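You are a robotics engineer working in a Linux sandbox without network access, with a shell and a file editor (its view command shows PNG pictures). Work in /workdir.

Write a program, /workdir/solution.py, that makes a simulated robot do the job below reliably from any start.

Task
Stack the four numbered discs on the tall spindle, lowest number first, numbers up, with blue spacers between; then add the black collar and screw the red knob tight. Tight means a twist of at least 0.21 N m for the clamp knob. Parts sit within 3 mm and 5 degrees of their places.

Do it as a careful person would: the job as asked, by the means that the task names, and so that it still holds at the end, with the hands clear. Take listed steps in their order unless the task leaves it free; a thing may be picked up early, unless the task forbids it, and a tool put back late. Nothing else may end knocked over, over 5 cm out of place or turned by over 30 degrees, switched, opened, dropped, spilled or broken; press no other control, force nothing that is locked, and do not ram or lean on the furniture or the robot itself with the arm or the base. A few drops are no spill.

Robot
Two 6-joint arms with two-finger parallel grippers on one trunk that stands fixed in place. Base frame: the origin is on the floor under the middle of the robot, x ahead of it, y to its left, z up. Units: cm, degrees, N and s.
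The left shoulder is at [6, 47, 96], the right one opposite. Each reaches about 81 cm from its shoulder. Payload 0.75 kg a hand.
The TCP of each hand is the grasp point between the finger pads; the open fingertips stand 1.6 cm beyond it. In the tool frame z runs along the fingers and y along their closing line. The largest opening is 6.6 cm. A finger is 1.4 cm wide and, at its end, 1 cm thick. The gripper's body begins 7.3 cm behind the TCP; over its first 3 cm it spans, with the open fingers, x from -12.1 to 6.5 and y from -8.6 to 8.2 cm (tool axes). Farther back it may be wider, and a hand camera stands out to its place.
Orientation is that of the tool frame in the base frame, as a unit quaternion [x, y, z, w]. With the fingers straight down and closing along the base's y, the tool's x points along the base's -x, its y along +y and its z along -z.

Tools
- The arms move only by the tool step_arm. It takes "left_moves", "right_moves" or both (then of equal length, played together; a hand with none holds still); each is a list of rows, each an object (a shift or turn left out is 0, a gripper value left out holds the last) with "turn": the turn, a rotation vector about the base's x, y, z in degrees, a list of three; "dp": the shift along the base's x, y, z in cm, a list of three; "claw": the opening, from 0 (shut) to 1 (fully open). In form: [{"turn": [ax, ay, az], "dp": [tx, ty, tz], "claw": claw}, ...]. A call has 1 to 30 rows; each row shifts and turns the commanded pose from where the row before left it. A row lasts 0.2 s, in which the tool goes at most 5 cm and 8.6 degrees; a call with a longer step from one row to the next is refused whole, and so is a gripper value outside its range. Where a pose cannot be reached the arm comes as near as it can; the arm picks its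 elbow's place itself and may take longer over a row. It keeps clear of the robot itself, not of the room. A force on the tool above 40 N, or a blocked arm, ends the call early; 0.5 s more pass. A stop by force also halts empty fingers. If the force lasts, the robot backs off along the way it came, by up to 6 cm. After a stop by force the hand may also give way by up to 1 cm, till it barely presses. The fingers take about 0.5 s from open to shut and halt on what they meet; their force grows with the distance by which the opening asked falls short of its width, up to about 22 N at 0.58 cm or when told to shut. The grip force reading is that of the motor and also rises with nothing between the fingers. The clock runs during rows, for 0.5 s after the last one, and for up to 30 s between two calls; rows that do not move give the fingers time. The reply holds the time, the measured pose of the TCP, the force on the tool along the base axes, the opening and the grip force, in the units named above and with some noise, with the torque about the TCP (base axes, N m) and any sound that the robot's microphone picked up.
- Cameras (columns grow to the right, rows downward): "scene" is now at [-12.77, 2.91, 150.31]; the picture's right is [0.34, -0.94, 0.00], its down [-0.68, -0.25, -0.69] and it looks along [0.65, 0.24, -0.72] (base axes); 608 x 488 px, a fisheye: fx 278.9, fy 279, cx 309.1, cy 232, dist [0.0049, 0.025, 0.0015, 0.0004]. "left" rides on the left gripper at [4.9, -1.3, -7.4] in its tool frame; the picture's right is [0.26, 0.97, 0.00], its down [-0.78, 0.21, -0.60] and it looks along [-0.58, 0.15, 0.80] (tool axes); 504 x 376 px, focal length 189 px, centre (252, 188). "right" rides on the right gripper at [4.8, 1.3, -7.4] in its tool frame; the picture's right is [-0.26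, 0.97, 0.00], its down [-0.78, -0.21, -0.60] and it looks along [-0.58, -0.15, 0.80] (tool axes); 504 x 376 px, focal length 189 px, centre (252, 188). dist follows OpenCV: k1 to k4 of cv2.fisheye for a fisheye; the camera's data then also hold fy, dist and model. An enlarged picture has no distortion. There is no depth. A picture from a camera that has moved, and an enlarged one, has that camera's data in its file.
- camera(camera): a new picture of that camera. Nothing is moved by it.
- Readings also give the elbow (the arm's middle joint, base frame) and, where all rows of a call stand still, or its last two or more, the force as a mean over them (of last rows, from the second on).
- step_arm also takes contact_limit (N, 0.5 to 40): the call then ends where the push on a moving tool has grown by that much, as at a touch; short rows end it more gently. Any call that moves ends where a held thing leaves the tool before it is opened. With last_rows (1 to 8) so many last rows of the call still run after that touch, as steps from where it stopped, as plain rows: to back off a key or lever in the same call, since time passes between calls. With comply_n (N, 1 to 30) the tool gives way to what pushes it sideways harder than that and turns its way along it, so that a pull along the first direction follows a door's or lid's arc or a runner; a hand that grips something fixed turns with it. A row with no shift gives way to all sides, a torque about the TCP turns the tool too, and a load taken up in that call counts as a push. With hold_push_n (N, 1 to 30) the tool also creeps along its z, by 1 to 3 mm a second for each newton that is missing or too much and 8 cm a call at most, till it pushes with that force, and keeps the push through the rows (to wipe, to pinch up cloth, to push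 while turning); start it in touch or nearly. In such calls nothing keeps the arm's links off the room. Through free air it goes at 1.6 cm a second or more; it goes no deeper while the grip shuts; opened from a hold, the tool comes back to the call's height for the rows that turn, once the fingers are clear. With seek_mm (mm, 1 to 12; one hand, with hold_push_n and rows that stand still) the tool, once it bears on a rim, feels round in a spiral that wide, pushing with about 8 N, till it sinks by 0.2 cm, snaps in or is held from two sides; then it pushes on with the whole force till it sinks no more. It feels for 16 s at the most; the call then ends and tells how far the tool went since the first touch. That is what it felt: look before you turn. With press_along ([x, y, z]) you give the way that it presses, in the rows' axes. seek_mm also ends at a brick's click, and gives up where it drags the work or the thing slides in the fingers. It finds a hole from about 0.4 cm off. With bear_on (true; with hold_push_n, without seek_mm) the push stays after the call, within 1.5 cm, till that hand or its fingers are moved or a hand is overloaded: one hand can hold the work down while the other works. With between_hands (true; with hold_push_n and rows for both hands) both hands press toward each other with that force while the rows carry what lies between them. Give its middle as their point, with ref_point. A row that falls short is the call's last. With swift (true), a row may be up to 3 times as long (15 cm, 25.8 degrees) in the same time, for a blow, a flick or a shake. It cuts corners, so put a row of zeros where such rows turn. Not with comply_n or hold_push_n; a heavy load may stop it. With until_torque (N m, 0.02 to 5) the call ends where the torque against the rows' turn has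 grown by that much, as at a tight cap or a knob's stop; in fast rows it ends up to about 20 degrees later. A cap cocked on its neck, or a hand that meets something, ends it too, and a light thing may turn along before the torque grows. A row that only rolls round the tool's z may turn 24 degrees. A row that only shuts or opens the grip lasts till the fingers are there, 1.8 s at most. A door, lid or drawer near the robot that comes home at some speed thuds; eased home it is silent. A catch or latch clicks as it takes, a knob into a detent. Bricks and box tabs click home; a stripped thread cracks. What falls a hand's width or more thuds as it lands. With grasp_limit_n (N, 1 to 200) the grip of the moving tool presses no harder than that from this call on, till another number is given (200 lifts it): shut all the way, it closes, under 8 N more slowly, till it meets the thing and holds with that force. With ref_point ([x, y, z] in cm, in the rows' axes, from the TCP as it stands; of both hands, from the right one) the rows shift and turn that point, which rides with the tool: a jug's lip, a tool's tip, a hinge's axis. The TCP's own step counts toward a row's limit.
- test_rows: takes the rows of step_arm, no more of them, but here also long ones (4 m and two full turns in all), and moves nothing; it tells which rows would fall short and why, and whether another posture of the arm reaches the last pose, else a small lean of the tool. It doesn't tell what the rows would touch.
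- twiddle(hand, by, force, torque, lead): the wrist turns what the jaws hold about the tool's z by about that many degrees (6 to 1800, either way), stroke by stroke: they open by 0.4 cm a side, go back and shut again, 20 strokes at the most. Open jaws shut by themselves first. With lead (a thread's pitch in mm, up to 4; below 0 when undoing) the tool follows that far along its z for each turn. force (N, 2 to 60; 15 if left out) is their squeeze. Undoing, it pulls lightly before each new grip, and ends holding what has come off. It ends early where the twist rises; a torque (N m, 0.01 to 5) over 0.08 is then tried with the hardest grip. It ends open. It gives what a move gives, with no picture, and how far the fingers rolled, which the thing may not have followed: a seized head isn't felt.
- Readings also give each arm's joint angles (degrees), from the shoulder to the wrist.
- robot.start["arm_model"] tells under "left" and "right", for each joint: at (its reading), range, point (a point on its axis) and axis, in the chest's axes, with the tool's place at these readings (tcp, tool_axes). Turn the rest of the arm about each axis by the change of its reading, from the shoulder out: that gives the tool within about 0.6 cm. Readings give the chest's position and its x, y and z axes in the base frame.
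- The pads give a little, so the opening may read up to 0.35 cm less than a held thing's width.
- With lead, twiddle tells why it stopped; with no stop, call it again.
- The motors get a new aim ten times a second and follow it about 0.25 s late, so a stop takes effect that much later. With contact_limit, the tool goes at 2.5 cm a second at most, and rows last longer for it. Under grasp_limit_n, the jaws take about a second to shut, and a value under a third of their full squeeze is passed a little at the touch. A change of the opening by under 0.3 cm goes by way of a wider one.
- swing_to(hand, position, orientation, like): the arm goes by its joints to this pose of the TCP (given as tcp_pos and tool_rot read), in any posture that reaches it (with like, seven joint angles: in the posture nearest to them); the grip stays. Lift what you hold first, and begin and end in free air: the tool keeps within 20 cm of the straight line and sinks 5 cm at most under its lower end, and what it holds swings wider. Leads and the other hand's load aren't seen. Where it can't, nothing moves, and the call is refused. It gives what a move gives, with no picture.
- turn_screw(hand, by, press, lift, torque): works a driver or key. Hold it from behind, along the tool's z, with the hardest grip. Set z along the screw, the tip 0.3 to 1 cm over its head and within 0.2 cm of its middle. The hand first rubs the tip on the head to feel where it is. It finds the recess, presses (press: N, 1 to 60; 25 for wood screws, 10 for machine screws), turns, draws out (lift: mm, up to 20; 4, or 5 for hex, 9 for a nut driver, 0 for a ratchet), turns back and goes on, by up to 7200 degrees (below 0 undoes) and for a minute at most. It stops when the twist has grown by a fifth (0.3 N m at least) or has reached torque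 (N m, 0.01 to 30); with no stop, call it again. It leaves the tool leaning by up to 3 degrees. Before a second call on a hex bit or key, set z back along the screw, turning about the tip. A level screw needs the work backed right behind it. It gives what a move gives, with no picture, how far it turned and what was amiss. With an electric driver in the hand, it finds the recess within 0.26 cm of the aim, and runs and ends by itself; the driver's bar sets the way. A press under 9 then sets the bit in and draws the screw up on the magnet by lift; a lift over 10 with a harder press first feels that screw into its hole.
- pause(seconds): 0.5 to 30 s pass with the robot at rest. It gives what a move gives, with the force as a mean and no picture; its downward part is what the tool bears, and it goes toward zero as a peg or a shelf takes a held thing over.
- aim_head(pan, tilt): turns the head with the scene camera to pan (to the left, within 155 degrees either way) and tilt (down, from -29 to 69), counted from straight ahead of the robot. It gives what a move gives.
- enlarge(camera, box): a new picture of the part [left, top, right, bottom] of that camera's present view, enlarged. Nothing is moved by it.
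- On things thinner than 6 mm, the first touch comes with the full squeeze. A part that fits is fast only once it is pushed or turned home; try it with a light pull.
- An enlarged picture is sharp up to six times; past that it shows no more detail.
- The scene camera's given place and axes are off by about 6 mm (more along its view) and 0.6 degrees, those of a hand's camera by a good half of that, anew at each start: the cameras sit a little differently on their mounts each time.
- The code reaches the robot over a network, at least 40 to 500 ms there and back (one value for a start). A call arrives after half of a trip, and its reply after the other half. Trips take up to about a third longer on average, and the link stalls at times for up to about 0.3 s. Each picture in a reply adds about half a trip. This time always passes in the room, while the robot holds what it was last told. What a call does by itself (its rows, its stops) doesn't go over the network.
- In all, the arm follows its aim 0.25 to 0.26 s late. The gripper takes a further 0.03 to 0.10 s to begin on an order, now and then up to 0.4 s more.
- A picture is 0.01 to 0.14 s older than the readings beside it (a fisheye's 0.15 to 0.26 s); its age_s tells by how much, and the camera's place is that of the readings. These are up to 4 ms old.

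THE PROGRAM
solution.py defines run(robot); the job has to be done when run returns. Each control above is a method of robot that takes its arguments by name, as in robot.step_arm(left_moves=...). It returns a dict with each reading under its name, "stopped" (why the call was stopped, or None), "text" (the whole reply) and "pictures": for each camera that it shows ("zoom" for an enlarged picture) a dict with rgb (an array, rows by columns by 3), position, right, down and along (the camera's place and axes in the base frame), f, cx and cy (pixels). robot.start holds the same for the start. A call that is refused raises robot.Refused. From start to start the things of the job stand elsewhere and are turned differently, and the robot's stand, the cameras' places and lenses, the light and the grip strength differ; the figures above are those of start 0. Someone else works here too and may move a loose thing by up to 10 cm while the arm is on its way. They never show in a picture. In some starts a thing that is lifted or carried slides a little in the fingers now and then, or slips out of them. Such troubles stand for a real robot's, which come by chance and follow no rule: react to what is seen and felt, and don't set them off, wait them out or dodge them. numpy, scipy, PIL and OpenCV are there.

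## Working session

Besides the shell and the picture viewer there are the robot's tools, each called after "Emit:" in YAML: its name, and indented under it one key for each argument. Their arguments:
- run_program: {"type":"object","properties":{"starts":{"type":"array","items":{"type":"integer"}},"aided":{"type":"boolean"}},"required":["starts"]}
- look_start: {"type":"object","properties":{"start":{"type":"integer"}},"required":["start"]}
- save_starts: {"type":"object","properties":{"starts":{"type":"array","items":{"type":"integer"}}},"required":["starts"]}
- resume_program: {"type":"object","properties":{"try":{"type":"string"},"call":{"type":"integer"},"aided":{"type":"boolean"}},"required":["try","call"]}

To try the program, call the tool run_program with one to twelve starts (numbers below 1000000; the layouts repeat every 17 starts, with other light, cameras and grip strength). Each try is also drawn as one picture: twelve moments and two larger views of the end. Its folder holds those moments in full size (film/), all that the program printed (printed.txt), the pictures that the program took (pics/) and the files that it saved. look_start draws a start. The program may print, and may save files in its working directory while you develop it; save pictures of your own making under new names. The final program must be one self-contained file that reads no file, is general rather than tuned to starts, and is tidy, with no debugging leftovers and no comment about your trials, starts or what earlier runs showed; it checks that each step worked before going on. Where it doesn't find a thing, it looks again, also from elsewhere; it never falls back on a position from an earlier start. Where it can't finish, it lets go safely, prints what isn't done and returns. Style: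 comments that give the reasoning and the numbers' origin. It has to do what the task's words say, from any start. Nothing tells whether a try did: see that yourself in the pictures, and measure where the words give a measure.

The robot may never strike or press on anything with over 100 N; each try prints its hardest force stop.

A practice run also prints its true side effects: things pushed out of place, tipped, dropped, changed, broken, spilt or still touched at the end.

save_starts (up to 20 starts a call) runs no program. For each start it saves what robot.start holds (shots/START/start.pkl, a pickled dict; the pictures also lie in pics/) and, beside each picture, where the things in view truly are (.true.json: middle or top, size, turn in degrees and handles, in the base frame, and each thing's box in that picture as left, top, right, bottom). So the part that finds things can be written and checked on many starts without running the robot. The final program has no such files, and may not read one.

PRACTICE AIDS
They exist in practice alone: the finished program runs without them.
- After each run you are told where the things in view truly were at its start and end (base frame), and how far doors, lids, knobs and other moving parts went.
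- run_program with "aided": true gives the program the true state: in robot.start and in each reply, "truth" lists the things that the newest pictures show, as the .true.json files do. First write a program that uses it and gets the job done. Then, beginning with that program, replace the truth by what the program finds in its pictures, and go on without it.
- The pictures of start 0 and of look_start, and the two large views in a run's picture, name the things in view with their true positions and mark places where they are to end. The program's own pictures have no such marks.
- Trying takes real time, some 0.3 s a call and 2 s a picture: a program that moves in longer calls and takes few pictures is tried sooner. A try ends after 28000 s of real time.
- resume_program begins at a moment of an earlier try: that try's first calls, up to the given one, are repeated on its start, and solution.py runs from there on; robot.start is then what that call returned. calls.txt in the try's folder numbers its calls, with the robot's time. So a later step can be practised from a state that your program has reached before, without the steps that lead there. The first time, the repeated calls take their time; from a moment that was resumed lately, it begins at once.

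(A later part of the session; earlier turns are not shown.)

```bash
cd /workdir && cat src/d_see.py
```

```text
# ---------------------------------------------------------------- seeing

# The scene camera's stated errors: 0.6 degrees, and 0.6 cm or somewhat more.
SCENE_SPREAD = np.diag([0.7] * 3 + [0.8] * 3)
# Measured in enlargements: heights of the ends of a thing's widest part, from its middle; radius of its bore's mouth.
RIMS = {"disc": (-0.25, 0.25), "spacer": (-0.85, 0.85), "collar": (-0.55, 0.55), "knob": (-0.27, 0.62)}
BORES = {"disc": 0.28, "collar": 0.41}
# The least rating at which a thing is looked at closer: between those of pictures with it and without it. In glare the
# collar's face is as grey as the table.
LEAST = {"disc": 0.33, "spacer": 0.4, "collar": 0.15, "knob": 0.4}
# The knob's hub and head as rings (height from its middle, radius). From these follows how it can rest, as (axis,
# height of its middle): upright, or tipped any way onto the edges of hub and head.
KNOB = [(-1.05, 0.9), (-0.27, 0.9)], [(-0.27, 1.6), (0.62, 1.6), (1.05, 1.25)]
RESTS = [(Z, 1.05)] + [(rot(48 * heading(bearing)) @ Z, 1.37) for bearing in range(0, 360, 6)]
LABEL = 3.55        # the number's height above a racked disc's middle
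FONTS = cv2.FONT_HERSHEY_SIMPLEX, cv2.FONT_HERSHEY_COMPLEX      # without and with serifs
LAST=[]; DBG=[]


def fingers(p, R, width, margin):
    """Corner points of the two wedge-shaped fingers."""
    corners = np.array([[x * (half + margin), width / 2 + y, z] for x in (-1, 1)
                        for half, thick, z in ((0.47, 0.2, 1.6 + margin), (2.7, 3.2, -4.5), (2.7, 3.2, -7))
                        for y in (-margin, thick + margin)])
    return [p + corners * [1, s, 1] @ R.T for s in (-1, 1)]


def slot_score(view, room, blur):
    """A function that rates camera corrections: dark lines where the slots show, and none where they are covered."""
    points = room.foot + grid(SLOTS, np.arange(-45, TABLE_END + 8, 1.2), [0])
    points = points[np.abs(view.ray(view.project(points)) @ view.R[:, 2]) > 0.4]
    bare = view.but(tone=np.zeros((2000, 2000), np.float32), centre=np.array([1000, 1000]), f=min(view.f, 600))
    covered = ~bare.without(map(hull, room.racks() + room.spindle()[:1])).shows(points)
    weight = np.where(covered | (points[:, 1] > room.foot[1] + TABLE_END), -1.5, 1)
    weight *= bare.without(map(hull, room.things() + room.spindle()[1:])).shows(points)
    points, weight = points[weight != 0].astype(np.float32), weight[weight != 0]
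    pixels = view.scale(room.foot + [0, 10, 0])
    size = 2 * int(max(1.2 * pixels, 9)) + 1
    dark = cv2.morphologyEx(view.whole, cv2.MORPH_BLACKHAT, cv2.getStructuringElement(cv2.MORPH_ELLIPSE, (size, size)))
    dark = cv2.GaussianBlur(np.minimum(dark / 0.3, 1), (0, 0), blur) - 0.3 + 0 * view.tone

    def score(by):
        q = (points - (view.C + by[:, None, 3:]).astype(np.float32)) @ (rot(by[:, :3]) @ view.R).astype(np.float32)
        return np.nan_to_num(sample(dark, view.centre + view.f * q[..., :2] / np.maximum(q[..., 2:], 1e-3))) @ weight
    return score


def arc(view, centre):
    """The edge of a racked disc's face, which looks dark, as far as it stands out of the rack."""
    out = X * np.sign(view.C[0] - centre[0])
    points, tangents = circle(centre + out * HEIGHT["disc"] / 2, out, RADIUS["disc"] - 0.08)
    free = points[:, 2] > TABLE + 3.5
    return points[free], tangents[free]


def landmarks(view, room):
    """The fixture's edges that the view should show, as (points, tangents, sign): slots first."""
    foot, ys = room.foot, (-45, TABLE_END - 1)
    slots = join(*[segment(foot + [x - s * SLOT / 2, ys[s < 0], 0], foot + [x - s * SLOT / 2, ys[s > 0], 0], 80)
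                   for x in SLOTS for s in (1, -1)])
    # The foot's straight sides, anticlockwise, short of its round corners.
    plate = join(*[segment(*[foot + PLATE * [a + s * b, b - s * a, 1] for s in (0.75, -0.75)], 14)
                   for a, b in ((1, 0), (0, 1), (-1, 0), (0, -1))])
    end = join(*[segment(foot + [x + 1, TABLE_END, 0], foot + [x + 4, TABLE_END, 0], 6) for x in SLOTS[:-1]])
    things = room.things() + room.racks()
    curves = [(slots, -1, things + room.spindle()), (plate, -1, things + room.spindle()[1:]), (end, 0, things)]
    for disc in room.loose:
        if disc.kind == "disc" and disc.axis == 0:
            away = np.linalg.norm(disc.centre - view.C)
            nearer = [solid for solid in room.things(disc) if np.linalg.norm(solid[0] - view.C) < away]
            if abs(unit(view.C - disc.centre)[0]) > 0.2:    # seen edge-on, face and rim run together
                curves.append((arc(view, disc.centre), 1, nearer))
    seen = []
    for (points, tangents), sign, solids in curves:
        keep = view.without(map(hull, solids)).shows(points) & (view.f / np.linalg.norm(points - view.C, axis=1) > 3.5)
        seen.append((points[keep], tangents[keep], sign))
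    return seen


def locate(view, room, spread):
    """The camera's correction against the fixture (a Fit), or None if the picture does not bear it out."""
    start = None
    if np.linalg.norm(spread[:3]) > 0.8:
        start = search([slot_score(view, room, blur) for blur in (4, 3, 2, 1.5, 1.5, 1.5)], spread)
    curves = landmarks(view if start is None else view.moved(start), room)
    fit = fit_edges(lambda by: [(view.moved(by), *curve) for curve in curves], spread, (5, 3, 2), start)
    wanted = np.array([len(points) for points, _, _ in curves])
    # Slots alone would fit just as well one slot over, or anywhere along them.
    if fit.hits[0] > max(0.55 * wanted[0], 40) and fit.hits[1:].sum() > max(0.35 * wanted[1:].sum(), 10):
        return fit
    return None


def find_shift(view, room):
    """How far the fixture stands from where the room has it, to a centimetre: its lines are slid over the picture."""
    shifts = grid(np.arange(-14, 14, 0.25), np.arange(-22, 22, 0.5), [0])
    score = slot_score(view, room, 1.5)(np.c_[0 * shifts, -shifts])
    for points, tangents, sign in landmarks(view, room)[1:]:
        score += sign * np.clip(view.contrast(points + shifts[:, None], tangents, 3), -0.3, 0.3).sum(1) / 0.3
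    return shifts[score.argmax()]


def tinted(view, kind):
    """The picture in a tone in which that kind of thing is dark."""
    if kind in ("disc", "collar"):
        return view
    red, green, blue = np.log(cv2.GaussianBlur(view.rgb, (0, 0), 0.8) + 20).transpose(2, 0, 1)
    return view.but(tone=(red - blue if kind == "spacer" else green - red) + 0 * view.tone)


def outline(view, kind, centre, face, n):
    """The edges of a thing as (points, tangents, sign), for one middle or many; face is its side toward the camera."""
    out, tangents = circle(np.zeros(3), face, 1, n)
    rim = centre[..., None, :] + RADIUS[kind] * out
    wall = ((view.C - rim) * out).sum(-1, keepdims=True) > 0        # where its wall shows, the lower rim bounds it
    sign = int(kind != "disc")      # steel mirrors, and can have any tone
    curves = [(rim + np.where(wall, *RIMS[kind]) * face, tangents, sign)]
    if kind in BORES:               # these two have no colour, but a bore
        points, along = circle(HEIGHT[kind] / 2 * face, face, BORES[kind], n // 3)
        curves.append((centre[..., None, :] + points, along, sign))
    if kind == "disc":              # its thin wall has two edges, which must not be mistaken for each other
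        curves.append((rim + RIMS[kind][1] * face, tangents, sign))
    return curves


def rate(view, kind, centres, face, n=30, widths=(0.05, 0.15)):
    """How well each of these middles suits the picture: 1 for a clear edge all round, near and farther from it."""
    scores = []
    for points, tangents, sign in outline(view, kind, centres, face, n):
        for width in widths:
            rise = view.contrast(points, tangents, max(width * view.scale(centres.mean(0)), 1.5))
            scores.append(np.clip(rise if sign else np.abs(rise), -0.25, 0.25) / 0.25)
    return np.concatenate(scores, -1).mean(-1)


def measure(view, kind, centres, face, shift, turn=np.eye(3) / 100, starts=5):
    """The middle and face of a thing, begun from the best of the middles offered; None if it is not there.

    The columns of shift and turn say how far it may be expected to lie from that, and which way.
    """
    view = tinted(view, kind)
    scores, fits = rate(view, kind, centres, face), []
    LAST[:]=[scores.max()]
    # A slot or a shadow can draw the best score aside, so the runners-up are tried unless the outline is plain.
    while len(fits) < starts and scores.max() > LEAST[kind] and not any(hits > 40 for hits, _, _ in fits):
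        start = centres[scores.argmax()]
        pixels = view.scale(start)

        def model(by):
            return [(view, *curve) for curve in outline(view, kind, start + by[3:], rot(by[:3]) @ face, 60)]

        reaches = np.maximum(pixels * np.array([0.2, 0.1, 0.06]), [3, 2.5, 2])
        fit = fit_edges(model, block_diag(turn, shift), reaches, noise=max(0.4, pixels / 80))
        fits.append((fit.hits[0], start + fit.x[3:], rot(fit.x[:3]) @ face))
        scores[np.linalg.norm(centres - start, axis=1) < 0.15] = 0
    hits, centre, face = max(fits, key=lambda fit: fit[0], default=(0, None, None))
    LAST.append(hits); LAST.append(len(fits))
    # Glare can wipe out half of the 60 points; but holes in the rig's base plate pass for the collar with 20 of them.
    return (centre, face) if hits >= (28 if kind == "collar" else 18) else None


def around(centre, axes, reach, step):
    """A grid of places about a centre, spanned by the columns of axes."""
    return centre + grid(*[np.arange(-reach, reach + 1e-6, step)] * axes.shape[1]) @ axes.T


def standing(view, kind, places):
    """The middles of all things of a kind that stand on any of these places."""
    centres, found = places + Z * HEIGHT[kind] / 2, []
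    centres = centres[view.shows(centres + Z * HEIGHT[kind] / 2)]
    scores = rate(tinted(view, kind), kind, centres, Z, 15, [0.3]) if len(centres) else np.zeros(1)
    for _ in range(COUNTS[kind] + 5):
        if scores.max() < 0.28:
            break
        centre = centres[scores.argmax()]
        seen = measure(view, kind, around(centre, np.eye(3, 2), 0.6, 0.1), Z, np.diag([0.5, 0.5, 0.02]), starts=1)
        DBG.append((kind,centre,scores.max(),list(LAST),seen))
        found += [seen[0]] if seen else []
        scores[np.linalg.norm(centres - centre, axis=1) < 1.8 * RADIUS[kind]] = 0
    return found


def knob_fits(view, near):
    """For each of the RESTS, the share by which its silhouette differs from the red near there; and its middle."""
    def covered(*bodies):
        return np.isnan(view.without(bodies).tone) & np.isfinite(view.tone)

    tone, window = tinted(view, "knob").tone, covered(hull(drum(near, 2.6, 2.6)))
    red = window & (tone < np.nanmedian(tone) - 0.16)       # between its face in glare and its image in the bench
    misfits, centres = [], []
    for face, height in RESTS:
        centre = seen = view.hit(middle_of(red), TABLE + height)
        for _ in range(2):
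            model = covered(*[np.vstack([circle(centre + z * face, face, r, 24)[0] for z, r in part]) for part in KNOB])
            centre = centre + seen - view.hit(middle_of(model), TABLE + height)
        misfits.append(1 - (red & model).sum() / max((red | model).sum(), 1))
        centres.append(centre)
    return np.array(misfits), centres


def middle_of(mask):
    moments = cv2.moments(mask.astype(np.uint8))
    return np.array([moments["m10"], moments["m01"]]) / max(moments["m00"], 1)


def glyph(ink):
    """A digit cut to its bounds and brought to one size, with zero mean and unit length."""
    x, y, w, h = cv2.boundingRect((ink > 0.5).astype(np.uint8))
    small = cv2.GaussianBlur(cv2.resize(ink[y:y + h, x:x + w], (16, 24), interpolation=cv2.INTER_AREA), (0, 0), 1)
    return unit((small - small.mean()).ravel())


def read_number(view, disc):
    """The number on a racked disc; None unless all its digits are clear."""
    across, up = np.meshgrid(np.arange(-2.4, 2.4, 0.025), np.arange(1.8, -1.8, -0.025))
    points = disc.centre - X * HEIGHT["disc"] / 2 - across[..., None] * Y + (LABEL + up[..., None]) * Z
    patch = np.nan_to_num(sample(view.rgb.mean(2), view.project(points))).astype(np.uint8)
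    _, white = cv2.threshold(patch, 0, 1, cv2.THRESH_OTSU)
    # Digits are the dark islands of the right height (about 1.2 cm) in the white label.
    _, islands, boxes, _ = cv2.connectedComponentsWithStats(1 - white, connectivity=4)
    digits = [k for k in np.argsort(boxes[:, 0]) if 30 < boxes[k, 3] < 70 and 8 < boxes[k, 2] < 60]
    text = ""
    for k in digits:
        ink, scores = glyph((islands == k).astype(np.float32)), {}
        for digit, font, weight in itertools.product("0123456789", FONTS, (7, 10)):
            model = cv2.putText(np.zeros((110, 110), np.uint8), digit, (20, 85), font, 3, 1, weight)
            scores[digit] = max(scores.get(digit, -1), ink @ glyph(model.astype(np.float32)))
        text += max(scores, key=scores.get) if max(scores.values()) > 0.6 else "?"
    return int(text) if text.isdigit() else None


class Eyes:
    """Takes pictures and gives them their true camera poses."""

    def __init__(self, room):
        self.room, self.link = room, room.link
        self.correction = np.zeros(6)       # of the scene camera's pose
        start = self.link.robot.start
        self.lenses = dict(start["pictures"])
        self.mounts = {}                    # each hand camera's place and axes in tool axes
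        for arm in (room.left, room.right):
            view, (p, R) = View(start["pictures"][arm.name]), arm.read()
            self.mounts[arm.name] = (view.C - p) @ R, R.T @ view.R

    def aim_head(self, pan, tilt):
        self.link.call("aim_head", pan=pan, tilt=tilt)
        self.lenses["scene"] = self.link.call("camera", camera="scene")["pictures"]["scene"]

    def take(self, name, C, R, points):
        """The camera's picture, enlarged to show the points if there are any."""
        if points is None:
            return self.link.call("camera", camera=name)["pictures"][name]
        lens = self.lenses[name]
        d = (points - C) @ R
        r = np.hypot(d[:, 0], d[:, 1]) + 1e-9
        angle = np.arctan2(r, d[:, 2])
        if "dist" in lens:
            off = angle * np.polyval(np.r_[lens["dist"][::-1], 1], angle ** 2)
        else:
            off = np.tan(np.minimum(angle, 1.2))
        uv = [lens["cx"], lens["cy"]] + lens["f"] * d[:, :2] * (off / r)[:, None]
        size = np.array(lens["rgb"].shape[1::-1])
        half = np.clip(np.ptp(uv, axis=0) / 2, size[0] / 14, size / 2)      # sharpness ends at six times
        middle = np.clip((uv.min(0) + uv.max(0)) / 2, half, size - half)
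        box = [int(v) for v in np.r_[middle - half, middle + half]]
        return self.link.call("enlarge", camera=name, box=box)["pictures"]["zoom"]

    def scene(self, points):
        """An enlargement from the scene camera that shows those points."""
        lens = View(self.lenses["scene"]).moved(self.correction)
        return View(self.take("scene", lens.C, lens.R, points)).moved(self.correction)

    def hand(self, arm, points=None):
        """A picture from the arm's camera."""
        (p, R), (place, axes) = arm.read(), self.mounts[arm.name]
        C, axes = arm.camera(arm.joints(), (p + R @ place, R @ axes))
        view = View(self.take(arm.name, C, axes, points))
        C, axes = arm.camera(arm.joints(), (view.C, view.R))
        return view.but(C=C, R=axes, given=(view.C, view.R))

    def sight(self, arm):
        """A picture from an empty hand, which goes into the arm's calibration; None if the fixture does not show."""
        view, q = self.hand(arm), arm.joints()
        view = view.without(fingers(*arm.pose(), arm.width(), 0.5))
        for _ in range(2):      # the search is a random one
            fit = locate(view, self.room, arm.camera_spread(q, view.given))
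            if fit:
                view = view.moved(fit.x)
                arm.calibrate(q, view.given, view.C, view.R, fit.covariance)
                return view
        return None
```

```bash
cd /workdir && cat src/e_find.py src/f_plan.py
```

```text
# ---------------------------------------------------------------- finding things

# The part of the bench that is searched, from the spindle's foot: front edge to laptop, far right to left end.
BENCH = np.array([[-10, -50], [26, TABLE_END - 1]])
# (bearing from the shoulder's side, lean, roll) of the calibration views. Rolls part the camera's mounting from the
# joints' errors, and leans part the joints from each other.
LOOKOUTS = [(0, 20, 0), (0, 20, -90), (0, 20, 90), (0, 20, 160), (45, 50, 180), (20, 35, 60), (-35, 50, 0),
            (-60, 45, 90)]


def cube(centre, half):
    return hull(block(centre - half, centre + half))


class Finder:
    """Keeps the room's picture of where things are in line with what the cameras show."""

    def __init__(self, room):
        self.room, self.eyes = room, Eyes(room)

    def fixture(self):
        """Find the spindle and the racks, correct the scene camera against them, and read the discs' numbers."""
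        room, eyes = self.room, self.eyes
        room.loose = []
        for pan, tilt in ((-3, 52), (-12, 46), (8, 58)):    # first at the middle of where the hands can reach
            eyes.aim_head(pan, tilt)
            room.foot = np.array([40.0, -10.0, TABLE])
            room.loose = [Thing("disc", centre, axis=0) for centre in room.foot + RACKS]
            shift = find_shift(eyes.scene(grid([20, 68], [-55, 38], [TABLE])), room)
            room.foot += shift
            room.loose = [Thing("disc", centre, axis=0) for centre in room.foot + RACKS]
            fit = locate(eyes.scene(room.foot + grid([-12, 18], [-12, TABLE_END], [0, 12])), room, SCENE_SPREAD)
            if fit:
                eyes.correction = fit.x
                return
        raise Trouble("the spindle and the four racked discs are not to be seen")

    def numbers(self):
        discs = [thing for thing in self.room.loose if thing.kind == "disc"]
        for disc in discs:
            label = disc.centre + LABEL * Z
            reading = read_number(self.eyes.scene(cube(label, 3)), disc)
            for arm in (self.room.left, self.room.right):
                if reading is None and self.look_from(arm, label, 0, 50, 0):
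                    reading = read_number(self.eyes.hand(arm, cube(label, 3)), disc)
                    self.room.park(arm)
            disc.number = reading
        numbers = {disc.number for disc in discs}
        if None in numbers or len(numbers) < len(discs):
            raise Trouble("the discs' numbers cannot be read")
        return sorted(discs, key=lambda disc: disc.number)

    def look_from(self, arm, target, bearing, lean, roll):
        """Point the tool at a target from about 22 cm off, leaning more if need be. False if it cannot be done."""
        bearing = np.degrees(np.arctan2(*(target - arm.shoulder)[1::-1])) + arm.side * bearing
        for more, away in itertools.product((0, 10, 20, 30), (22, 26, 30)):
            R = frame(-Z, heading(bearing + 90)) @ about("y", -lean - more) @ about("z", roll)
            options = [q for q in arm.postures(target - away * R[:, 2], R)
                       if abs(q[4]) > 12 and self.room.gaps(arm, [q], OPEN)[0] > MARGIN]
            if options:
                with contextlib.suppress(Trouble):
                    self.room.travel(arm, min(options, key=lambda q: np.abs(q - arm.joints()).sum()))
                    return True
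        return False

    def calibrate(self, arm, target):
        """Look at the fixture from all round; the pictures also show parts that the discs hide from the head."""
        for lookout in LOOKOUTS * 2:
            if len(arm.sightings) < len(LOOKOUTS) and self.look_from(arm, self.room.foot + target, *lookout):
                self.search(self.eyes.sight(arm), self.missing())
        self.room.park(arm)
        if len(arm.sightings) < 5:
            raise Trouble(f"the {arm.name} camera does not find the fixture")

    def missing(self):
        known = [thing.kind for thing in self.room.loose + self.room.stack]
        return [kind for kind, count in COUNTS.items() if known.count(kind) < count]

    def uncovered(self, view):
        """The picture without the fixture and the discs, whose dark sides and bores could pass for the collar."""
        room = self.room
        discs = [thing.solid() for thing in room.loose + room.stack if thing.kind == "disc" or thing in room.stack]
        return view.without(map(hull, discs + room.racks() + room.spindle()))

    def search(self, view, kinds):
        """Add the small parts of these kinds that the picture shows on the bench."""
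        if view is None:
            return
        room, view = self.room, self.uncovered(view)
        places = room.foot + grid(*[np.arange(low, high, 0.4) for low, high in BENCH.T], [0])
        places = places[view.f / np.linalg.norm(places - view.C, axis=1) > 4.5]     # pixels to a centimetre
        for kind in kinds:
            for centre in standing(view, kind, places):
                if all(np.linalg.norm(centre - thing.centre) > 2.5 for thing in room.loose):
                    room.loose.append(Thing(kind, centre))

    def survey(self):
        """Find the small parts anew, as they may have been moved. Those hidden from the head are kept for now."""
        room = self.room
        for arm in (room.right, room.left):
            room.park(arm)
        before, room.loose = room.loose, [thing for thing in room.loose if thing.kind == "disc"]
        for y in np.linspace(BENCH[0, 1], BENCH[1, 1] - 35, 3):
            view = self.eyes.scene(room.foot + grid(BENCH[:, 0], [y, y + 35], [0]))
            self.search(view, COUNTS)
            before = [thing for thing in before if not self.uncovered(view).shows(hull(thing.solid())).all()]
        for thing in before:
            if thing.kind in self.missing():
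                room.loose.append(thing)

    def parts(self, kind):
        """The loose parts of a kind; if the head sees none, the hands go looking all over the bench."""
        room = self.room
        self.survey()
        for y, x in itertools.product((20, 2, -16, -36), (-3, 14)):
            if any(thing.kind == kind for thing in room.loose):
                break
            target = room.foot + [x, y, 0]
            arm = room.left if target[1] > 0 else room.right
            room.park(room.other(arm))
            if self.look_from(arm, target, 0, 10, 0):
                self.search(self.eyes.hand(arm).without(fingers(*arm.pose(), arm.width(), 0.5)), [kind])
        parts = [thing for thing in room.loose if thing.kind == kind]
        if not parts:
            raise Trouble(f"no {kind} is to be seen")
        return parts

    def attitude(self, thing):
        """Find out how a small part lies. Only the knob, on its narrow hub, tips over when it is pushed along."""
        if thing.kind != "knob":
            return
        for arm in (self.room.right, self.room.left):
            self.room.park(arm)
        thing.face, near = Z, cube(thing.centre, 4)
        misfits, _ = knob_fits(self.uncovered(self.eyes.scene(near)), thing.centre)
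        if misfits[0] < min(misfits.min() + 0.015, 0.1):    # the right rest misses by about 0.03, the next by 0.07
            return
        # A silhouette suits the mirror image of the knob as well; a look from another side tells the two apart.
        for arm in sorted((self.room.right, self.room.left), key=lambda arm: abs(arm.shoulder[1] - thing.centre[1])):
            if self.look_from(arm, thing.centre, 0, 10, 0):
                more, centres = knob_fits(self.uncovered(self.eyes.hand(arm, near)), thing.centre)
                k = (misfits + more).argmin()
                NOTE('attitude',self,arm,thing,RESTS[k][0],centres[k],misfits[[0,k]],more[[0,k]],np.sort(misfits+more)[[0,5,20]])
                if more[k] < 0.3:
                    thing.face, thing.centre = RESTS[k][0], centres[k]
                return self.room.park(arm)

    def in_rack(self, disc):
        """Whether the disc stands in its rack. It may have rolled along the slot; its place is corrected for that."""
        room, rack = self.room, disc.home
        nearer = [thing.solid() for thing in room.loose + room.stack if thing.centre[0] < rack[0] - 1]
        view = self.eyes.scene(cube(rack, 9)).without(map(hull, nearer))
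        shifts = np.arange(-4, 4, 0.05)[:, None] * Y
        points, tangents = arc(view, rack)
        rises = [view.contrast(points + shifts[:, None], tangents, width * view.scale(rack)) for width in (0.1, 0.2)]
        scores = np.clip(rises, -0.3, 0.3).mean((0, 2)) / 0.3      # 0.8 or more for a disc, under 0.3 for an empty rack
        if scores.max() > 0.5:
            disc.centre = rack + shifts[scores.argmax()]
        return scores.max() > 0.5

    def on_table(self, arm, thing):
        """Correct a small part's place with the hand that comes for it."""
        seen = measure(self.eyes.hand(arm, cube(thing.centre, 3)), thing.kind,
                       around(thing.centre, np.eye(3, 2), 1, 0.07), thing.face, np.diag([0.5, 0.5, 0.02]))
        if seen is None:
            self.room.loose.remove(thing)
            arm.snags.append(arm.joints())      # it may only be glare that hides it from here
            raise Trouble(f"the {thing} is no longer where it was seen")
        thing.centre = seen[0]

    def in_hand(self, arm):
        """Measure how the thing lies in the fingers now, for it may have slid between the pads."""
        thing, (p, R) = arm.held, arm.pose()
        centre, face = p + R @ thing.place, R @ thing.up
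        if thing.kind == "disc":
            # The hand's own camera sees it edge-on. It stays in the pads' plane, but can swing far in that.
            seen = measure(self.eyes.scene(cube(centre, 6)), "disc", around(centre, R[:, ::2], 4.5, 0.08), face,
                           R * [0.5, 0.01, 0.5])
        else:
            seen = measure(self.eyes.hand(arm, cube(centre, 2.5)), thing.kind, around(centre, R[:, ::2], 1.5, 0.06),
                           face, R * [0.5, 0.1, 0.5], R * [0.1, 1, 0.1])
        if seen:
            thing.place, thing.up = (seen[0] - p) @ R, seen[1] @ R
        return seen is not None

    def height_on_rod(self, kind, low, high):
        """The height of the underside of a thing of that kind on the rod, between these bounds; or None."""
        for arm in (self.room.right, self.room.left):
            self.room.park(arm)
        centres = np.array([[*self.room.foot[:2], z + HEIGHT[kind] / 2] for z in np.arange(low, high, 0.05)])
        view = self.eyes.scene(np.vstack([cube(centres[0], 4), cube(centres[-1], 4)]))
        seen = measure(view, kind, centres, Z, np.diag([0.04, 0.04, 0.5]))
        return seen and seen[0][2] - HEIGHT[kind] / 2


# ---------------------------------------------------------------- choosing grips and paths

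DEEP = 4.2          # TCP to a held disc's middle: the fingertips then stay 1 cm clear of a spacer under it
DISC_OPENING = 3.0
PLAY = 1.1          # by which the fingers open beyond a small part
SEATED = 0.45       # the knob drops this far over the rod's tip before its thread takes
HANDOVER = np.array([33.0, 0, 108])     # in easy reach of both hands, and above everything on the table
BEARINGS = range(0, 360, 10)
# The fingers' leans out of the vertical on a small part. With one below 0 the camera hangs under the hand, and sees the
# part too flat to measure it as well as the rod asks for.
LEANS = (0, 15, 30, 45)
ALL_LEANS = LEANS + (-15, -30, -45)
FAIR = 0.3          # the merit of a way with 1 cm to spare and some drawback
GRAZE = -0.3        # the spheres stand out of the hand by more than this, so such a gap still does as a last resort
Plan = collections.namedtuple("Plan", "merit arm lean way")


def opening(thing):
    return DISC_OPENING if thing.kind == "disc" else 2 * RADIUS[thing.kind] + PLAY


def suppose(thing, lean):
    """Set how a small part will lie in leaning fingers, whose tips end 0.25 cm above its underside."""
    sine, cosine = np.sin(np.radians(lean)), np.cos(np.radians(lean))
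    reach = (HEIGHT[thing.kind] / 2 - 0.25 - 0.5 * abs(sine)) / cosine
    thing.place, thing.up = (1.6 - reach) * Z, sine * X - cosine * Z


def worse(way, by):
    return way and way._replace(merit=way.merit - by)


class Planner:
    def __init__(self, room):
        self.room = room

    def rack_way(self, arm, disc, centre):
        """How to come down on the rim of a disc that is racked there, or to put the held one there."""
        ways = []
        for lean, side, share in itertools.product(range(0, 66, 5), (1, -1), (1, 0.6, 0.2)):
            R = frame(about("x", -arm.side * lean) @ -Z, side * X)
            # Pointing past the disc's middle (a share under 1), the hand clears a neighbour or the rod better.
            p = centre + (-R @ disc.place if arm.held else DEEP * about("x", -arm.side * lean * share) @ Z)
            way = self.room.way(arm, [(p + 7 * Z, R), (p, R)], DISC_OPENING, disc)
            ways.append(worse(way, lean / 100 + (1 - share)))
        return best(ways)

    def offer_way(self, disc):
        """Where the left hand holds a disc out, upright, and how it draws back."""
        ways = []
        for lean in (55, 70, 85):
            R = frame(about("x", -lean) @ -Z, -X * np.sign(disc.up[1]))
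            p = HANDOVER - R @ disc.place
            way = self.room.way(self.room.left, [(p, R), (p - 7 * R[:, 2], R)], DISC_OPENING, disc)
            ways.append(worse(way, max(3.4 - p[1] + HANDOVER[1], 0)))      # its fingers well on its own side
        return best(ways)

    def take_way(self, centre, face, disc):
        """How the right hand comes for the other side of that disc."""
        ways = []
        for lean, side in itertools.product((55, 70, 85), (1, -1)):
            toward = about("x", lean) @ -Z
            R = frame(toward - face * (toward @ face), side * face)
            p = centre - DEEP * R[:, 2]
            ways.append(self.room.way(self.room.right, [(p - 8 * R[:, 2], R), (p, R)], DISC_OPENING, disc))
        return best(ways)

    def table_way(self, arm, thing, centre, face=Z):
        """How to come down on a small part that lies there with its face that way, or to set it down so."""
        ways, tilt = [], Rotation.align_vectors(face, Z)[0].as_matrix()
        for bearing in BEARINGS:
            p, R = thing.pose(np.zeros(3), bearing)
            p, R = centre + tilt @ p, tilt @ R
            if abs(R[2, 1]) < 0.15:     # with the closing line level, both fingertips stay off the table
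                ways.append(self.room.way(arm, [(p - 6 * R[:, 2] + Z, R), (p, R)], opening(thing), thing))
        return best(ways)

    def rod_way(self, arm, thing):
        """How to lower a thing over the rod, as far as the hand can go with it, and to draw the hand away."""
        room, ways, half = self.room, [], HEIGHT[thing.kind] / 2
        if thing.kind == "disc":
            # The finger under it needs room above the stack, and the hand's rail, 8.6 below the TCP, above the table
            # or a part on it.
            lows = [(max(room.top() + 0.5, TABLE + 9.5 + lift), lift) for lift in (0, 1.5, 2.5)]
        else:       # the rod's tip must stay short of the palm
            lows = [(max(room.top() + 0.15, TABLE + 7), 0)]
        for (low, lift), bearing in itertools.product(lows, BEARINGS):
            p, R = thing.pose(room.foot * [1, 1, 0] + half * Z, bearing)
            poses = [(p + (TABLE + ROD_TOP + 3) * Z, R), (p + low * Z, R)]
            if thing.kind == "disc":
                back = poses[1][0] - (RADIUS["disc"] + 3.2 - thing.place[2]) * R[:, 2]
                poses += [(back, R), (back + 6 * Z, R)]
            way = room.way(arm, poses, opening(thing), thing)
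            hidden = thing.kind == "disc" and R[0, 2] > 0.3      # the arm would come between it and the scene camera
            ways.append(worse(way, 0.5 * lift + 2.5 * hidden))
        return best(ways)

    def grips(self, leans):
        """Grips on a small part as (drawback, arm, lean); first upright fingers, and the arm on the spindle's side."""
        grips = [(max(lean / 60, -lean / 30) + 0.3 * (arm is self.room.left), arm, lean)
                 for arm in (self.room.right, self.room.left) for lean in leans]
        return sorted(grips, key=lambda grip: grip[0])

    def choose(self, thing, leans, *planners):
        """The Plan whose grip suits all these planners best, with the first one's way; or None."""
        plan = None
        for drawback, arm, lean in self.grips(leans):
            if plan and plan.merit > 1.8 - drawback:
                break
            suppose(thing, lean)
            ways = list(itertools.takewhile(lambda way: way and way.gap > GRAZE, (find(arm) for find in planners)))
            if len(ways) == len(planners):
                worst, *others = sorted(way.merit for way in ways)      # a second poor way is a risk on top
                merit = worst + sum(min(other - FAIR, 0) for other in others) - drawback
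                plan = best([plan, Plan(merit, arm, lean, ways[0])])
        if plan:
            suppose(thing, plan.lean)
        return plan

    def carry(self, thing, *spots):
        """The Plan to take a small part up as it lies, and to stand it on these spots."""
        return self.choose(thing, ALL_LEANS, lambda arm: self.table_way(arm, thing, thing.centre, thing.face),
                           *[functools.partial(self.table_way, thing=thing, centre=spot) for spot in spots])

    def direct(self, thing, centre, leans=LEANS):
        """The Plan to fetch a small part that stands there and put it straight on the rod."""
        return self.choose(thing, leans, lambda arm: self.table_way(arm, thing, centre),
                           lambda arm: self.rod_way(arm, thing))

    def relay(self, thing, least=-np.inf):
        """A spot from which a small part can well go onto the rod, and a Plan above that merit to take it there."""
        first = self.carry(thing)
        if not first or first.merit < least:
            return None
        spots = [spot for spot in self.free_spots(thing) if np.linalg.norm(spot - first.arm.shoulder) < 69]
        options = []
        for spot in spots[::1 + len(spots) // 25]:
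            onward = self.direct(thing, spot)
            plan = onward and onward.merit > least and self.carry(thing, spot)
            if plan and plan.merit > least:
                options.append((min(onward.merit, FAIR) + min(plan.merit, first.merit - 0.3, FAIR), spot, plan))
                if onward.merit > FAIR and plan.merit > min(first.merit - 0.5, FAIR):
                    break
        return max(options, key=lambda option: option[0])[1:] if options else None

    def hemmed_in(self, thing):
        """Whether a small part will be hard to get at once the discs have gone from the racks to the spindle."""
        if np.linalg.norm(thing.centre - self.room.foot) > 15:
            return False
        later = Planner(copy.copy(self.room))
        later.room.loose = [other for other in self.room.loose if other.kind != "disc"]
        later.room.stack = [Thing("disc", self.room.foot + (POST_TOP + 0.3 + 2.4 * k) * Z) for k in range(4)]
        now, then = self.carry(thing), later.carry(thing)
        return now and (not then or then.merit < min(now.merit - 0.5, FAIR))

    def free_racks(self):
        room = self.room
        return [rack for rack in room.foot + RACKS if all(distance(rack, solid) > 0 for solid in room.things())]

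    def free_spots(self, thing):
        """Middles for a small part to stand at, clear of all else; first those beyond the hand that brings a disc."""
        room = self.room
        spots = room.foot + grid(np.arange(-7.5, 14, 3.5), np.arange(-36, 34, 3), [HEIGHT[thing.kind] / 2])
        gap = np.min([distance(spots, solid) for solid in room.things(thing) + room.furniture()], 0)
        return sorted(spots[gap > RADIUS[thing.kind] + 2], key=lambda spot: np.linalg.norm(spot - room.foot + 29 * Y))

    def stroke(self, knob):
        """The arm, its postures 6 degrees apart for a long clockwise stroke round the knob, and its way there.

        Upright fingers only roll. Where the arm is too short for them they lean, and the whole hand goes round.
        """
        room, strokes = self.room, []
        for drawback, arm, lean in self.grips(ALL_LEANS):
            suppose(knob, lean)
            runs = []
            for bearing in range(720, 0, -6):
                # Near a straight elbow or wrist the joints' scatter would strain the grip.
                for q in arm.postures(*knob.pose(knob.centre, bearing)):
                    if q[2] > 44 and abs(q[4]) > 25 and abs(q[5]) < 150:
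                        going = [run for run in runs if np.abs(run[-1] - q).max() < 10]
                        going[0].append(q) if going else runs.append([q])
            for run in sorted(runs, key=len)[-1:]:
                run = run[max(len(run) - 31, 0) // 2:][:31]        # one call's worth, from the middle
                p, R, _ = arm.true(run[len(run) // 2])
                above = p - 4.5 * R[:, 2], R
                out = arm.line(run[len(run) // 2], *above, 2.0)
                gap = room.gaps(arm, run + out, opening(knob), knob).min() if out else 0
                if gap > 1 and len(run) > 6:
                    way = Way(min(len(run), 20) / 10 - drawback, gap, out[-1], [above, (p, R)])
                    strokes.append((arm, run, way))
        if not strokes:
            raise Trouble("no arm has room to turn the knob")
        return max(strokes, key=lambda stroke: stroke[2].merit)
```

```bash
cd /workdir && cat src/g_job.py
```

```text
# ---------------------------------------------------------------- the job

ORDER = ["disc", "spacer"] * 3 + ["disc", "collar", "knob"]
ATTEMPTS = 6
# Where a part is offered to the rod: as measured, twice, then round about; and the radii it is stirred with there.
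OFFERS = [np.zeros(3)] * 2 + [0.3 * heading(angle) for angle in (0, 120, 240)]
STIRS = 0.12, 0.2, 0.3, 0.4
# The knob is turned till these torques (N m) stop the wrist: it has met the collar; it is tight (0.21 is asked, and a
# stop is good to 0.03); it has some to spare. The torque rises by 0.1 in 37 degrees, and the pads slip at about 0.35.
SNUG, TIGHT, FIRM = 0.15, 0.25, 0.3


class Job:
    def __init__(self, robot):
        self.link = Link(robot)
        self.room = Room(self.link)
        self.finder, self.planner = Finder(self.room), Planner(self.room)
        self.left, self.right = self.room.left, self.room.right
        self.tight = False
        self.failures = Trouble, robot.Refused, ValueError      # the last from a fit to a picture that shows nothing

    def run(self):
        finder = self.finder
        for step in (self.let_go, finder.fixture, finder.survey):
            self.retry(step)
        self.retry(finder.calibrate, self.right, [0, 0, 2])
        self.retry(finder.calibrate, self.left, [3, 19, 2])
        discs = self.retry(finder.numbers)
        for kind in ORDER:
            if kind == "disc":
                self.retry(self.add_disc, discs.pop(0))
            else:
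                self.retry(self.add_part, kind)
        self.retry(self.tighten)

    def undone(self):
        steps = [f"put a {kind} on" for kind in ORDER[len(self.room.stack):]]
        return steps + ["screw the knob tight"] * (not self.tight)

    def retry(self, step, *arguments):
        self.left.snags, self.right.snags = [], []
        for attempt in range(1, ATTEMPTS + 1):
            try:
                if attempt > 1:
                    self.let_go(but="disc")     # a small part may sit askew in the fingers; a disc cannot
                return step(*arguments)
            except self.failures as trouble:
                if attempt == ATTEMPTS:
                    raise
                print(f"{trouble}; trying again")

    def let_go(self, but=None):
        """Set down what is still held, and draw the empty hands back."""
        for arm in (self.right, self.left):
            if arm.held and not self.holds(arm):
                self.lose(arm)
            if arm.held and arm.held.kind != but:
                self.set_down(arm)
        for arm in (self.right, self.left):
            if not arm.held:
                self.room.park(arm)

    def lose(self, arm):
        """Until a picture tells better, a thing that has slipped out is taken to be back where it came from."""
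        thing, arm.held = arm.held, None
        if thing not in self.room.loose + self.room.stack + [self.room.other(arm).held]:
            thing.centre = thing.home.copy()
            self.room.loose.append(thing)

    # ------------------------------------------------------------ gripping and setting down

    def holds(self, arm):
        """Whether the opening is that of the thing; the pads' give takes up to 0.35 cm off it."""
        thing = arm.held
        return -0.35 < arm.width() - (HEIGHT["disc"] if thing.kind == "disc" else 2 * RADIUS[thing.kind]) < 0.2

    def check_hold(self, arm):
        if arm.held and not self.holds(arm):
            raise Trouble(f"the {arm.held} has slipped out of the fingers")

    def enter(self, arm, way):
        if way is None:
            raise Trouble(f"the {arm.name} arm cannot reach that far")
        self.room.travel(arm, way.q)
        arm.exit = [way.poses[0]]
        self.check_hold(arm)

    def close_on(self, arm, thing, face):
        """Shut the fingers and note how the thing, whose face points that way, then lies in them."""
        arm.grip(0)
        arm.held = thing
        if not self.holds(arm):
            self.release(arm, opening(thing))
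            raise Trouble(f"the fingers did not get the {thing}")
        p, R = arm.pose()
        thing.place, thing.up = (thing.centre - p) @ R * [1, 0, 1], face @ R

    def release(self, arm, *widths):
        arm.grip(*widths)
        arm.held = None

    def pick(self, arm, thing, way):
        arm.grip(opening(thing))
        self.enter(arm, way)
        (high, R), (p, _) = way.poses
        offset = p - thing.centre
        if thing.kind != "disc":
            # A look from high up, one with the fingertips just above it, and one before they shut.
            self.finder.on_table(arm, thing)
            arm.glide(thing.centre + offset + 0.4 * (high - p), R)
            self.finder.on_table(arm, thing)
        arm.glide(thing.centre + offset, R)
        arm.settle(thing.centre + offset, R)
        if thing.kind != "disc":
            self.finder.on_table(arm, thing)
        self.close_on(arm, thing, thing.face)
        self.room.loose.remove(thing)
        arm.leave()
        self.check_hold(arm)

    def put(self, arm, centre, way):
        """Stand what is held on the table or, if it is a disc, in a rack."""
        self.enter(arm, way)
        thing, R = arm.held, way.poses[0][1]
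        if thing.kind == "disc":
            goal = centre - R @ thing.place
            arm.settle(goal + 3 * Z, R)     # just above the slot
        else:
            self.finder.in_hand(arm)
            goal = np.r_[(centre - R @ thing.place)[:2], TABLE + thing.reach_down(R)]
        with contextlib.suppress(Trouble):      # held back on this last bit, it has come to stand early
            arm.settle(goal + 0.15 * Z, R)
        self.release(arm, opening(thing))
        thing.centre, thing.home, thing.face = centre, centre.copy(), Z if thing.axis else -X
        self.room.loose.append(thing)
        arm.leave()

    def set_down(self, arm):
        """Put what is held back where it came from, or else on another free place."""
        thing, planner = arm.held, self.planner
        arm.leave()
        racked = thing.kind == "disc"
        centres = [thing.home] + (planner.free_racks() if racked else planner.free_spots(thing))
        for least, centre in itertools.product((0.4, GRAZE), centres):
            way = (planner.rack_way if racked else planner.table_way)(arm, thing, centre)
            if way and way.gap > least:
                return self.put(arm, centre, way)
        raise Trouble(f"there is no place to set the {thing} down")

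    # ------------------------------------------------------------ onto the rod

    def thread(self, arm, way):
        """Get the held thing's bore over the rod's tip, by sight and by a light touch."""
        thing, planned, R = arm.held, arm.held.place, way.poses[0][1]
        middle = self.room.foot + (ROD_TOP + HEIGHT[thing.kind] / 2) * Z       # when it bears on the tip

        def miss(goal):
            p, axes = arm.pose()
            return p + axes @ thing.place - goal

        self.enter(arm, way)
        for offer in OFFERS:
            arm.glide(middle + 1.2 * Z - R @ thing.place, R, 0.6)
            self.check_hold(arm)
            self.finder.in_hand(arm)
            if np.linalg.norm(thing.place - planned) > 1:       # the hand's way was planned with 1 cm or so to spare
                raise Trouble(f"the {thing} has slid in the fingers")
            R = rot(np.degrees(np.cross(R @ thing.up, Z))) @ R
            aim = middle + offer - R @ thing.place
            arm.settle(aim + 0.8 * Z, R)
            # Going down all the while, no joint turns about, and what one step misses by is made up in the next.
            for height in (0.6, 0.4, 0.2):
                arm.glide(aim + height * Z, R, free=False)
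                aim -= 0.6 * miss(middle + offer + height * Z)
            # The joints are soft: where the rod is in the way the hand stays behind, at some 3 N a millimetre. The
            # bore is only 0.3 mm wider, and its countersink, 2.5 mm deep, does not centre it unless it is stirred.
            NOTE('cross',self,arm,thing,miss(middle+offer))
            height, stirs = 0.2, list(STIRS)
            while miss(middle)[2] > (-1.2 if thing.kind == "knob" else -0.9):
                if miss(middle)[2] - height < 0.3:
                    height -= 0.15
                    arm.glide(aim + height * Z, R, free=False)
                    NOTE('step',self,arm,thing,height,miss(middle))
                elif thing.kind == "knob" and miss(middle)[2] < -0.15 and self.caught(arm, R):
                    return R
                elif stirs:
                    arm.stir(aim + height * Z, R, stirs.pop(0))
                    NOTE('step',self,arm,thing,'stir',miss(middle))
                else:
                    break
            if thing.kind != "knob" and miss(middle)[2] <= -0.9:
                return R
        raise Trouble(f"the {thing} does not go onto the rod")

    def caught(self, arm, R):
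        """Whether the rod is in the knob, which sinks too little for its height to tell.

        The hand is sent 0.5 cm to either side along the closing line, where the knob cannot tip in the pads. The rod
        lets it go 0.1 cm in all; from the countersink the knob rides out.
        """
        start, ends = arm.pose()[0], []
        for side in (0.5, -0.5):
            arm.glide(start + side * R[:, 1] - 0.05 * Z, R, 0.25, free=False)
            ends.append(arm.pose()[0])
        arm.glide(start - 0.2 * Z, R, 0.25, free=False)
        NOTE('caught',self,arm,arm.held,(ends[0] - ends[1]) @ R[:, 1],arm.pose()[0]-start)
        return (ends[0] - ends[1]) @ R[:, 1] < 0.25 and abs(arm.pose()[0][2] - start[2]) < 0.15

    def stack(self, arm):
        """Put what the arm holds on the spindle, and see that it lies there."""
        room, thing = self.room, arm.held
        way = self.planner.rod_way(arm, thing)
        NOTE('rod',self,arm,thing,way and (way.gap,way.q))
        if way is None or way.gap < GRAZE:
            raise Trouble(f"the {arm.name} hand has no room at the spindle")
        low = (way.poses[1][0] + way.poses[1][1] @ thing.place)[2]      # its middle when it is let go
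        R = self.thread(arm, way)
        if thing.kind != "knob":
            arm.glide(np.r_[arm.pose()[0][:2], low - HEIGHT[thing.kind] / 2 + thing.reach_down(R)], R, 0.5, free=False)
        if thing.kind == "disc":
            # The lower finger sinks as they open, and so lets the disc down to its seat.
            arm.exit = way.poses[2:]
            self.release(arm, *np.linspace(0.6, min(2 * (low - room.top()) + 0.1, OPEN), 8))
        else:
            self.release(arm, opening(thing))
        if not self.seated(thing):
            raise Trouble(f"the {thing} does not lie on the stack")

    def seated(self, thing):
        """Whether the thing lies next on the stack (the knob: on the thread above it); if so it joins the stack."""
        room = self.room
        seat = TABLE + ROD_TOP - SEATED if thing.kind == "knob" else room.top()
        height = self.finder.height_on_rod(thing.kind, seat - 0.6, seat + 0.6)
        NOTE('seated',self,None,thing,height and height-seat)
        if height is None or abs(height - seat) > 0.3:
            return False
        thing.centre, thing.axis = np.r_[room.foot[:2], seat + HEIGHT[thing.kind] / 2], 2
        room.stack.append(thing)
        room.loose = [other for other in room.loose if other is not thing]
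        return True

    # ------------------------------------------------------------ the steps

    def make_room(self):
        """Move small parts away that the finished stack would put out of reach."""
        for thing in [thing for thing in self.room.loose if thing.kind != "disc"]:
            if self.planner.hemmed_in(thing):
                self.finder.attitude(thing)
                self.shift(thing)

    def take(self, thing, plan):
        NOTE('plan',self,plan.arm,thing,plan.lean,plan.merit,plan.way.gap,plan.way.q)
        self.room.park(self.room.other(plan.arm))
        suppose(thing, plan.lean)
        self.pick(plan.arm, thing, plan.way)

    def shift(self, thing, least=-np.inf):
        """Stand a small part on a handier spot, if there is a way above that merit to do it; True if so."""
        relay = self.planner.relay(thing, least)
        if relay:
            spot, plan = relay
            NOTE('shift',self,plan.arm,thing,spot)
            self.take(thing, plan)
            self.put(plan.arm, spot, self.planner.table_way(plan.arm, thing, spot))
            self.room.park(plan.arm)
        return bool(relay)

    def add_part(self, kind):
        planner = self.planner
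        if self.seated(Thing(kind, self.room.foot)):    # it may have slipped from the fingers once it was on the rod
            return
        parts = sorted(self.finder.parts(kind), key=lambda thing: np.linalg.norm(thing.centre - self.room.foot))
        for thing in parts:     # the nearest first, as the growing stack hems it in
            self.finder.attitude(thing)
            if thing.face[2] < 0.9:
                self.shift(thing)
                raise Trouble(f"the {thing} had been tipped over")      # the next attempt looks whether it now stands
            plan = planner.direct(thing, thing.centre)
            if not plan or plan.merit < FAIR:
                # The grip that gets it out of a tight place may not do at the rod; then it is set down in between.
                if self.shift(thing, plan.merit + 0.3 if plan else -np.inf) or not plan:
                    plan = planner.direct(thing, thing.centre, ALL_LEANS)
            if plan:
                self.take(thing, plan)
                return self.stack(plan.arm)
        raise Trouble(f"no hand can get at the {kind}")

    def add_disc(self, disc):
        if not self.left.held and not self.right.held:
            self.finder.survey()
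            if not self.finder.in_rack(disc):
                if self.seated(disc):       # it may have slipped from the fingers once it was on the rod
                    return
                raise Trouble(f"the {disc} is neither in its rack nor on the spindle")
            self.make_room()
            self.fetch(disc)
        if not self.right.held:
            self.hand_over(disc)
        self.stack(self.right)

    def fetch(self, disc):
        """Only the right hand has room to hold a disc level over the spindle; the left one is for those beyond it."""
        way = self.planner.rack_way(self.right, disc, disc.centre)
        other = None if way and way.gap > 2 else self.planner.rack_way(self.left, disc, disc.centre)
        arm, way = (self.left, other) if other and (not way or other.gap > way.gap + 0.7) else (self.right, way)
        NOTE('plan',self,arm,disc,way and (way.gap,way.q))
        if way is None or way.gap < GRAZE:
            raise Trouble(f"no hand can get at the {disc}")
        self.pick(arm, disc, way)
        # The fingertips reach 2.6 cm over its rim. With half of that gone it had better be racked and gripped anew.
        if self.finder.in_hand(arm) and np.linalg.norm(disc.place) > DEEP + 1.3:
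            self.put(arm, disc.home, way)
            raise Trouble(f"the {disc} has slid nearly out of the fingers")

    def hand_over(self, disc):
        left, right = self.left, self.right
        offer = self.planner.offer_way(disc)
        self.enter(left, offer)
        self.finder.in_hand(left)
        p, R = left.pose()
        disc.centre, face = p + R @ disc.place, R @ disc.up
        way = self.planner.take_way(disc.centre, face, disc)
        NOTE('take',self,right,disc,way and (way.gap,way.q))
        right.grip(DISC_OPENING)
        self.enter(right, way)
        right.settle(*way.poses[1])
        self.close_on(right, disc, face)
        left.exit, right.exit = offer.poses[1:], []
        self.release(left, DISC_OPENING)
        self.room.park(left)

    def twist(self, arm, stroke, torque):
        """Grip the knob, turn it along the stroke and let go. True if it resisted with that torque."""
        knob, (p, R, _) = self.room.stack[-1], arm.true(stroke[0])
        arm.settle(p, R, 0.15)
        self.close_on(arm, knob, Z)
        try:
            arm.follow(stroke, until_torque=torque)
            return False
        except Resisted:
            return True
        finally:
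            self.release(arm, opening(knob))

    def tighten(self):
        if not self.tight:
            self.screw_down()
        # A hand that snags would also have felt a torque; so the knob must be seen to have come down on the collar.
        collar = self.room.top() - HEIGHT["knob"]
        height = self.finder.height_on_rod("knob", collar - 0.6, collar + 0.6)
        self.tight = height is not None and height - collar < 0.6 * SEATED
        NOTE('down',self,None,None,height and height-collar)
        if not self.tight:
            raise Trouble("the knob is not down on the collar")

    def screw_down(self):
        room, knob = self.room, self.room.stack[-1]
        # It sinks 0.45 cm on its way; the fingertips stay above the collar all the while.
        knob.centre[2] = TABLE + ROD_TOP - SEATED + HEIGHT["knob"] / 2 - 0.3
        arm, stroke, way = self.planner.stroke(knob)
        NOTE('stroke',self,arm,knob,len(stroke),stroke[0],stroke[-1])
        room.park(room.other(arm))
        arm.grip(opening(knob))
        self.enter(arm, way)
        arm.glide(*way.poses[1])
        arm.exit = way.poses[::-1]

        def stroke_to(torque, degrees):
            here = min(range(len(stroke)), key=lambda k: np.abs(stroke[k] - arm.joints()).max())
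            arm.follow([arm.joints()] + stroke[here::-1])
            resisted = self.twist(arm, stroke[:degrees // 6 + 1], torque)
            NOTE('twist',self,arm,knob,torque,resisted,(arm.joints()-stroke[0])[5],self.link.last[arm.name+'_gripper_force'])
            return resisted

        # The free thread takes 6.5 turns. The last strokes are short, as pads that slip for long climb the knurls.
        for _ in range(10 * 60 // (len(stroke) - 1)):
            if stroke_to(SNUG, 180) and stroke_to(TIGHT, 72):
                self.tight = True
                stroke_to(FIRM, 42)
                return
        raise Trouble("the knob does not get tight")


def run(robot):
    job = Job(robot)
    try:
        job.run()
        print("The discs are stacked and the knob is tight.")
    except job.failures as trouble:
        print(f"Stopping, as {trouble}. Not done: {', '.join(job.undone()) or 'draw the hands clear'}.")
        with contextlib.suppress(*job.failures):
            job.let_go()
```

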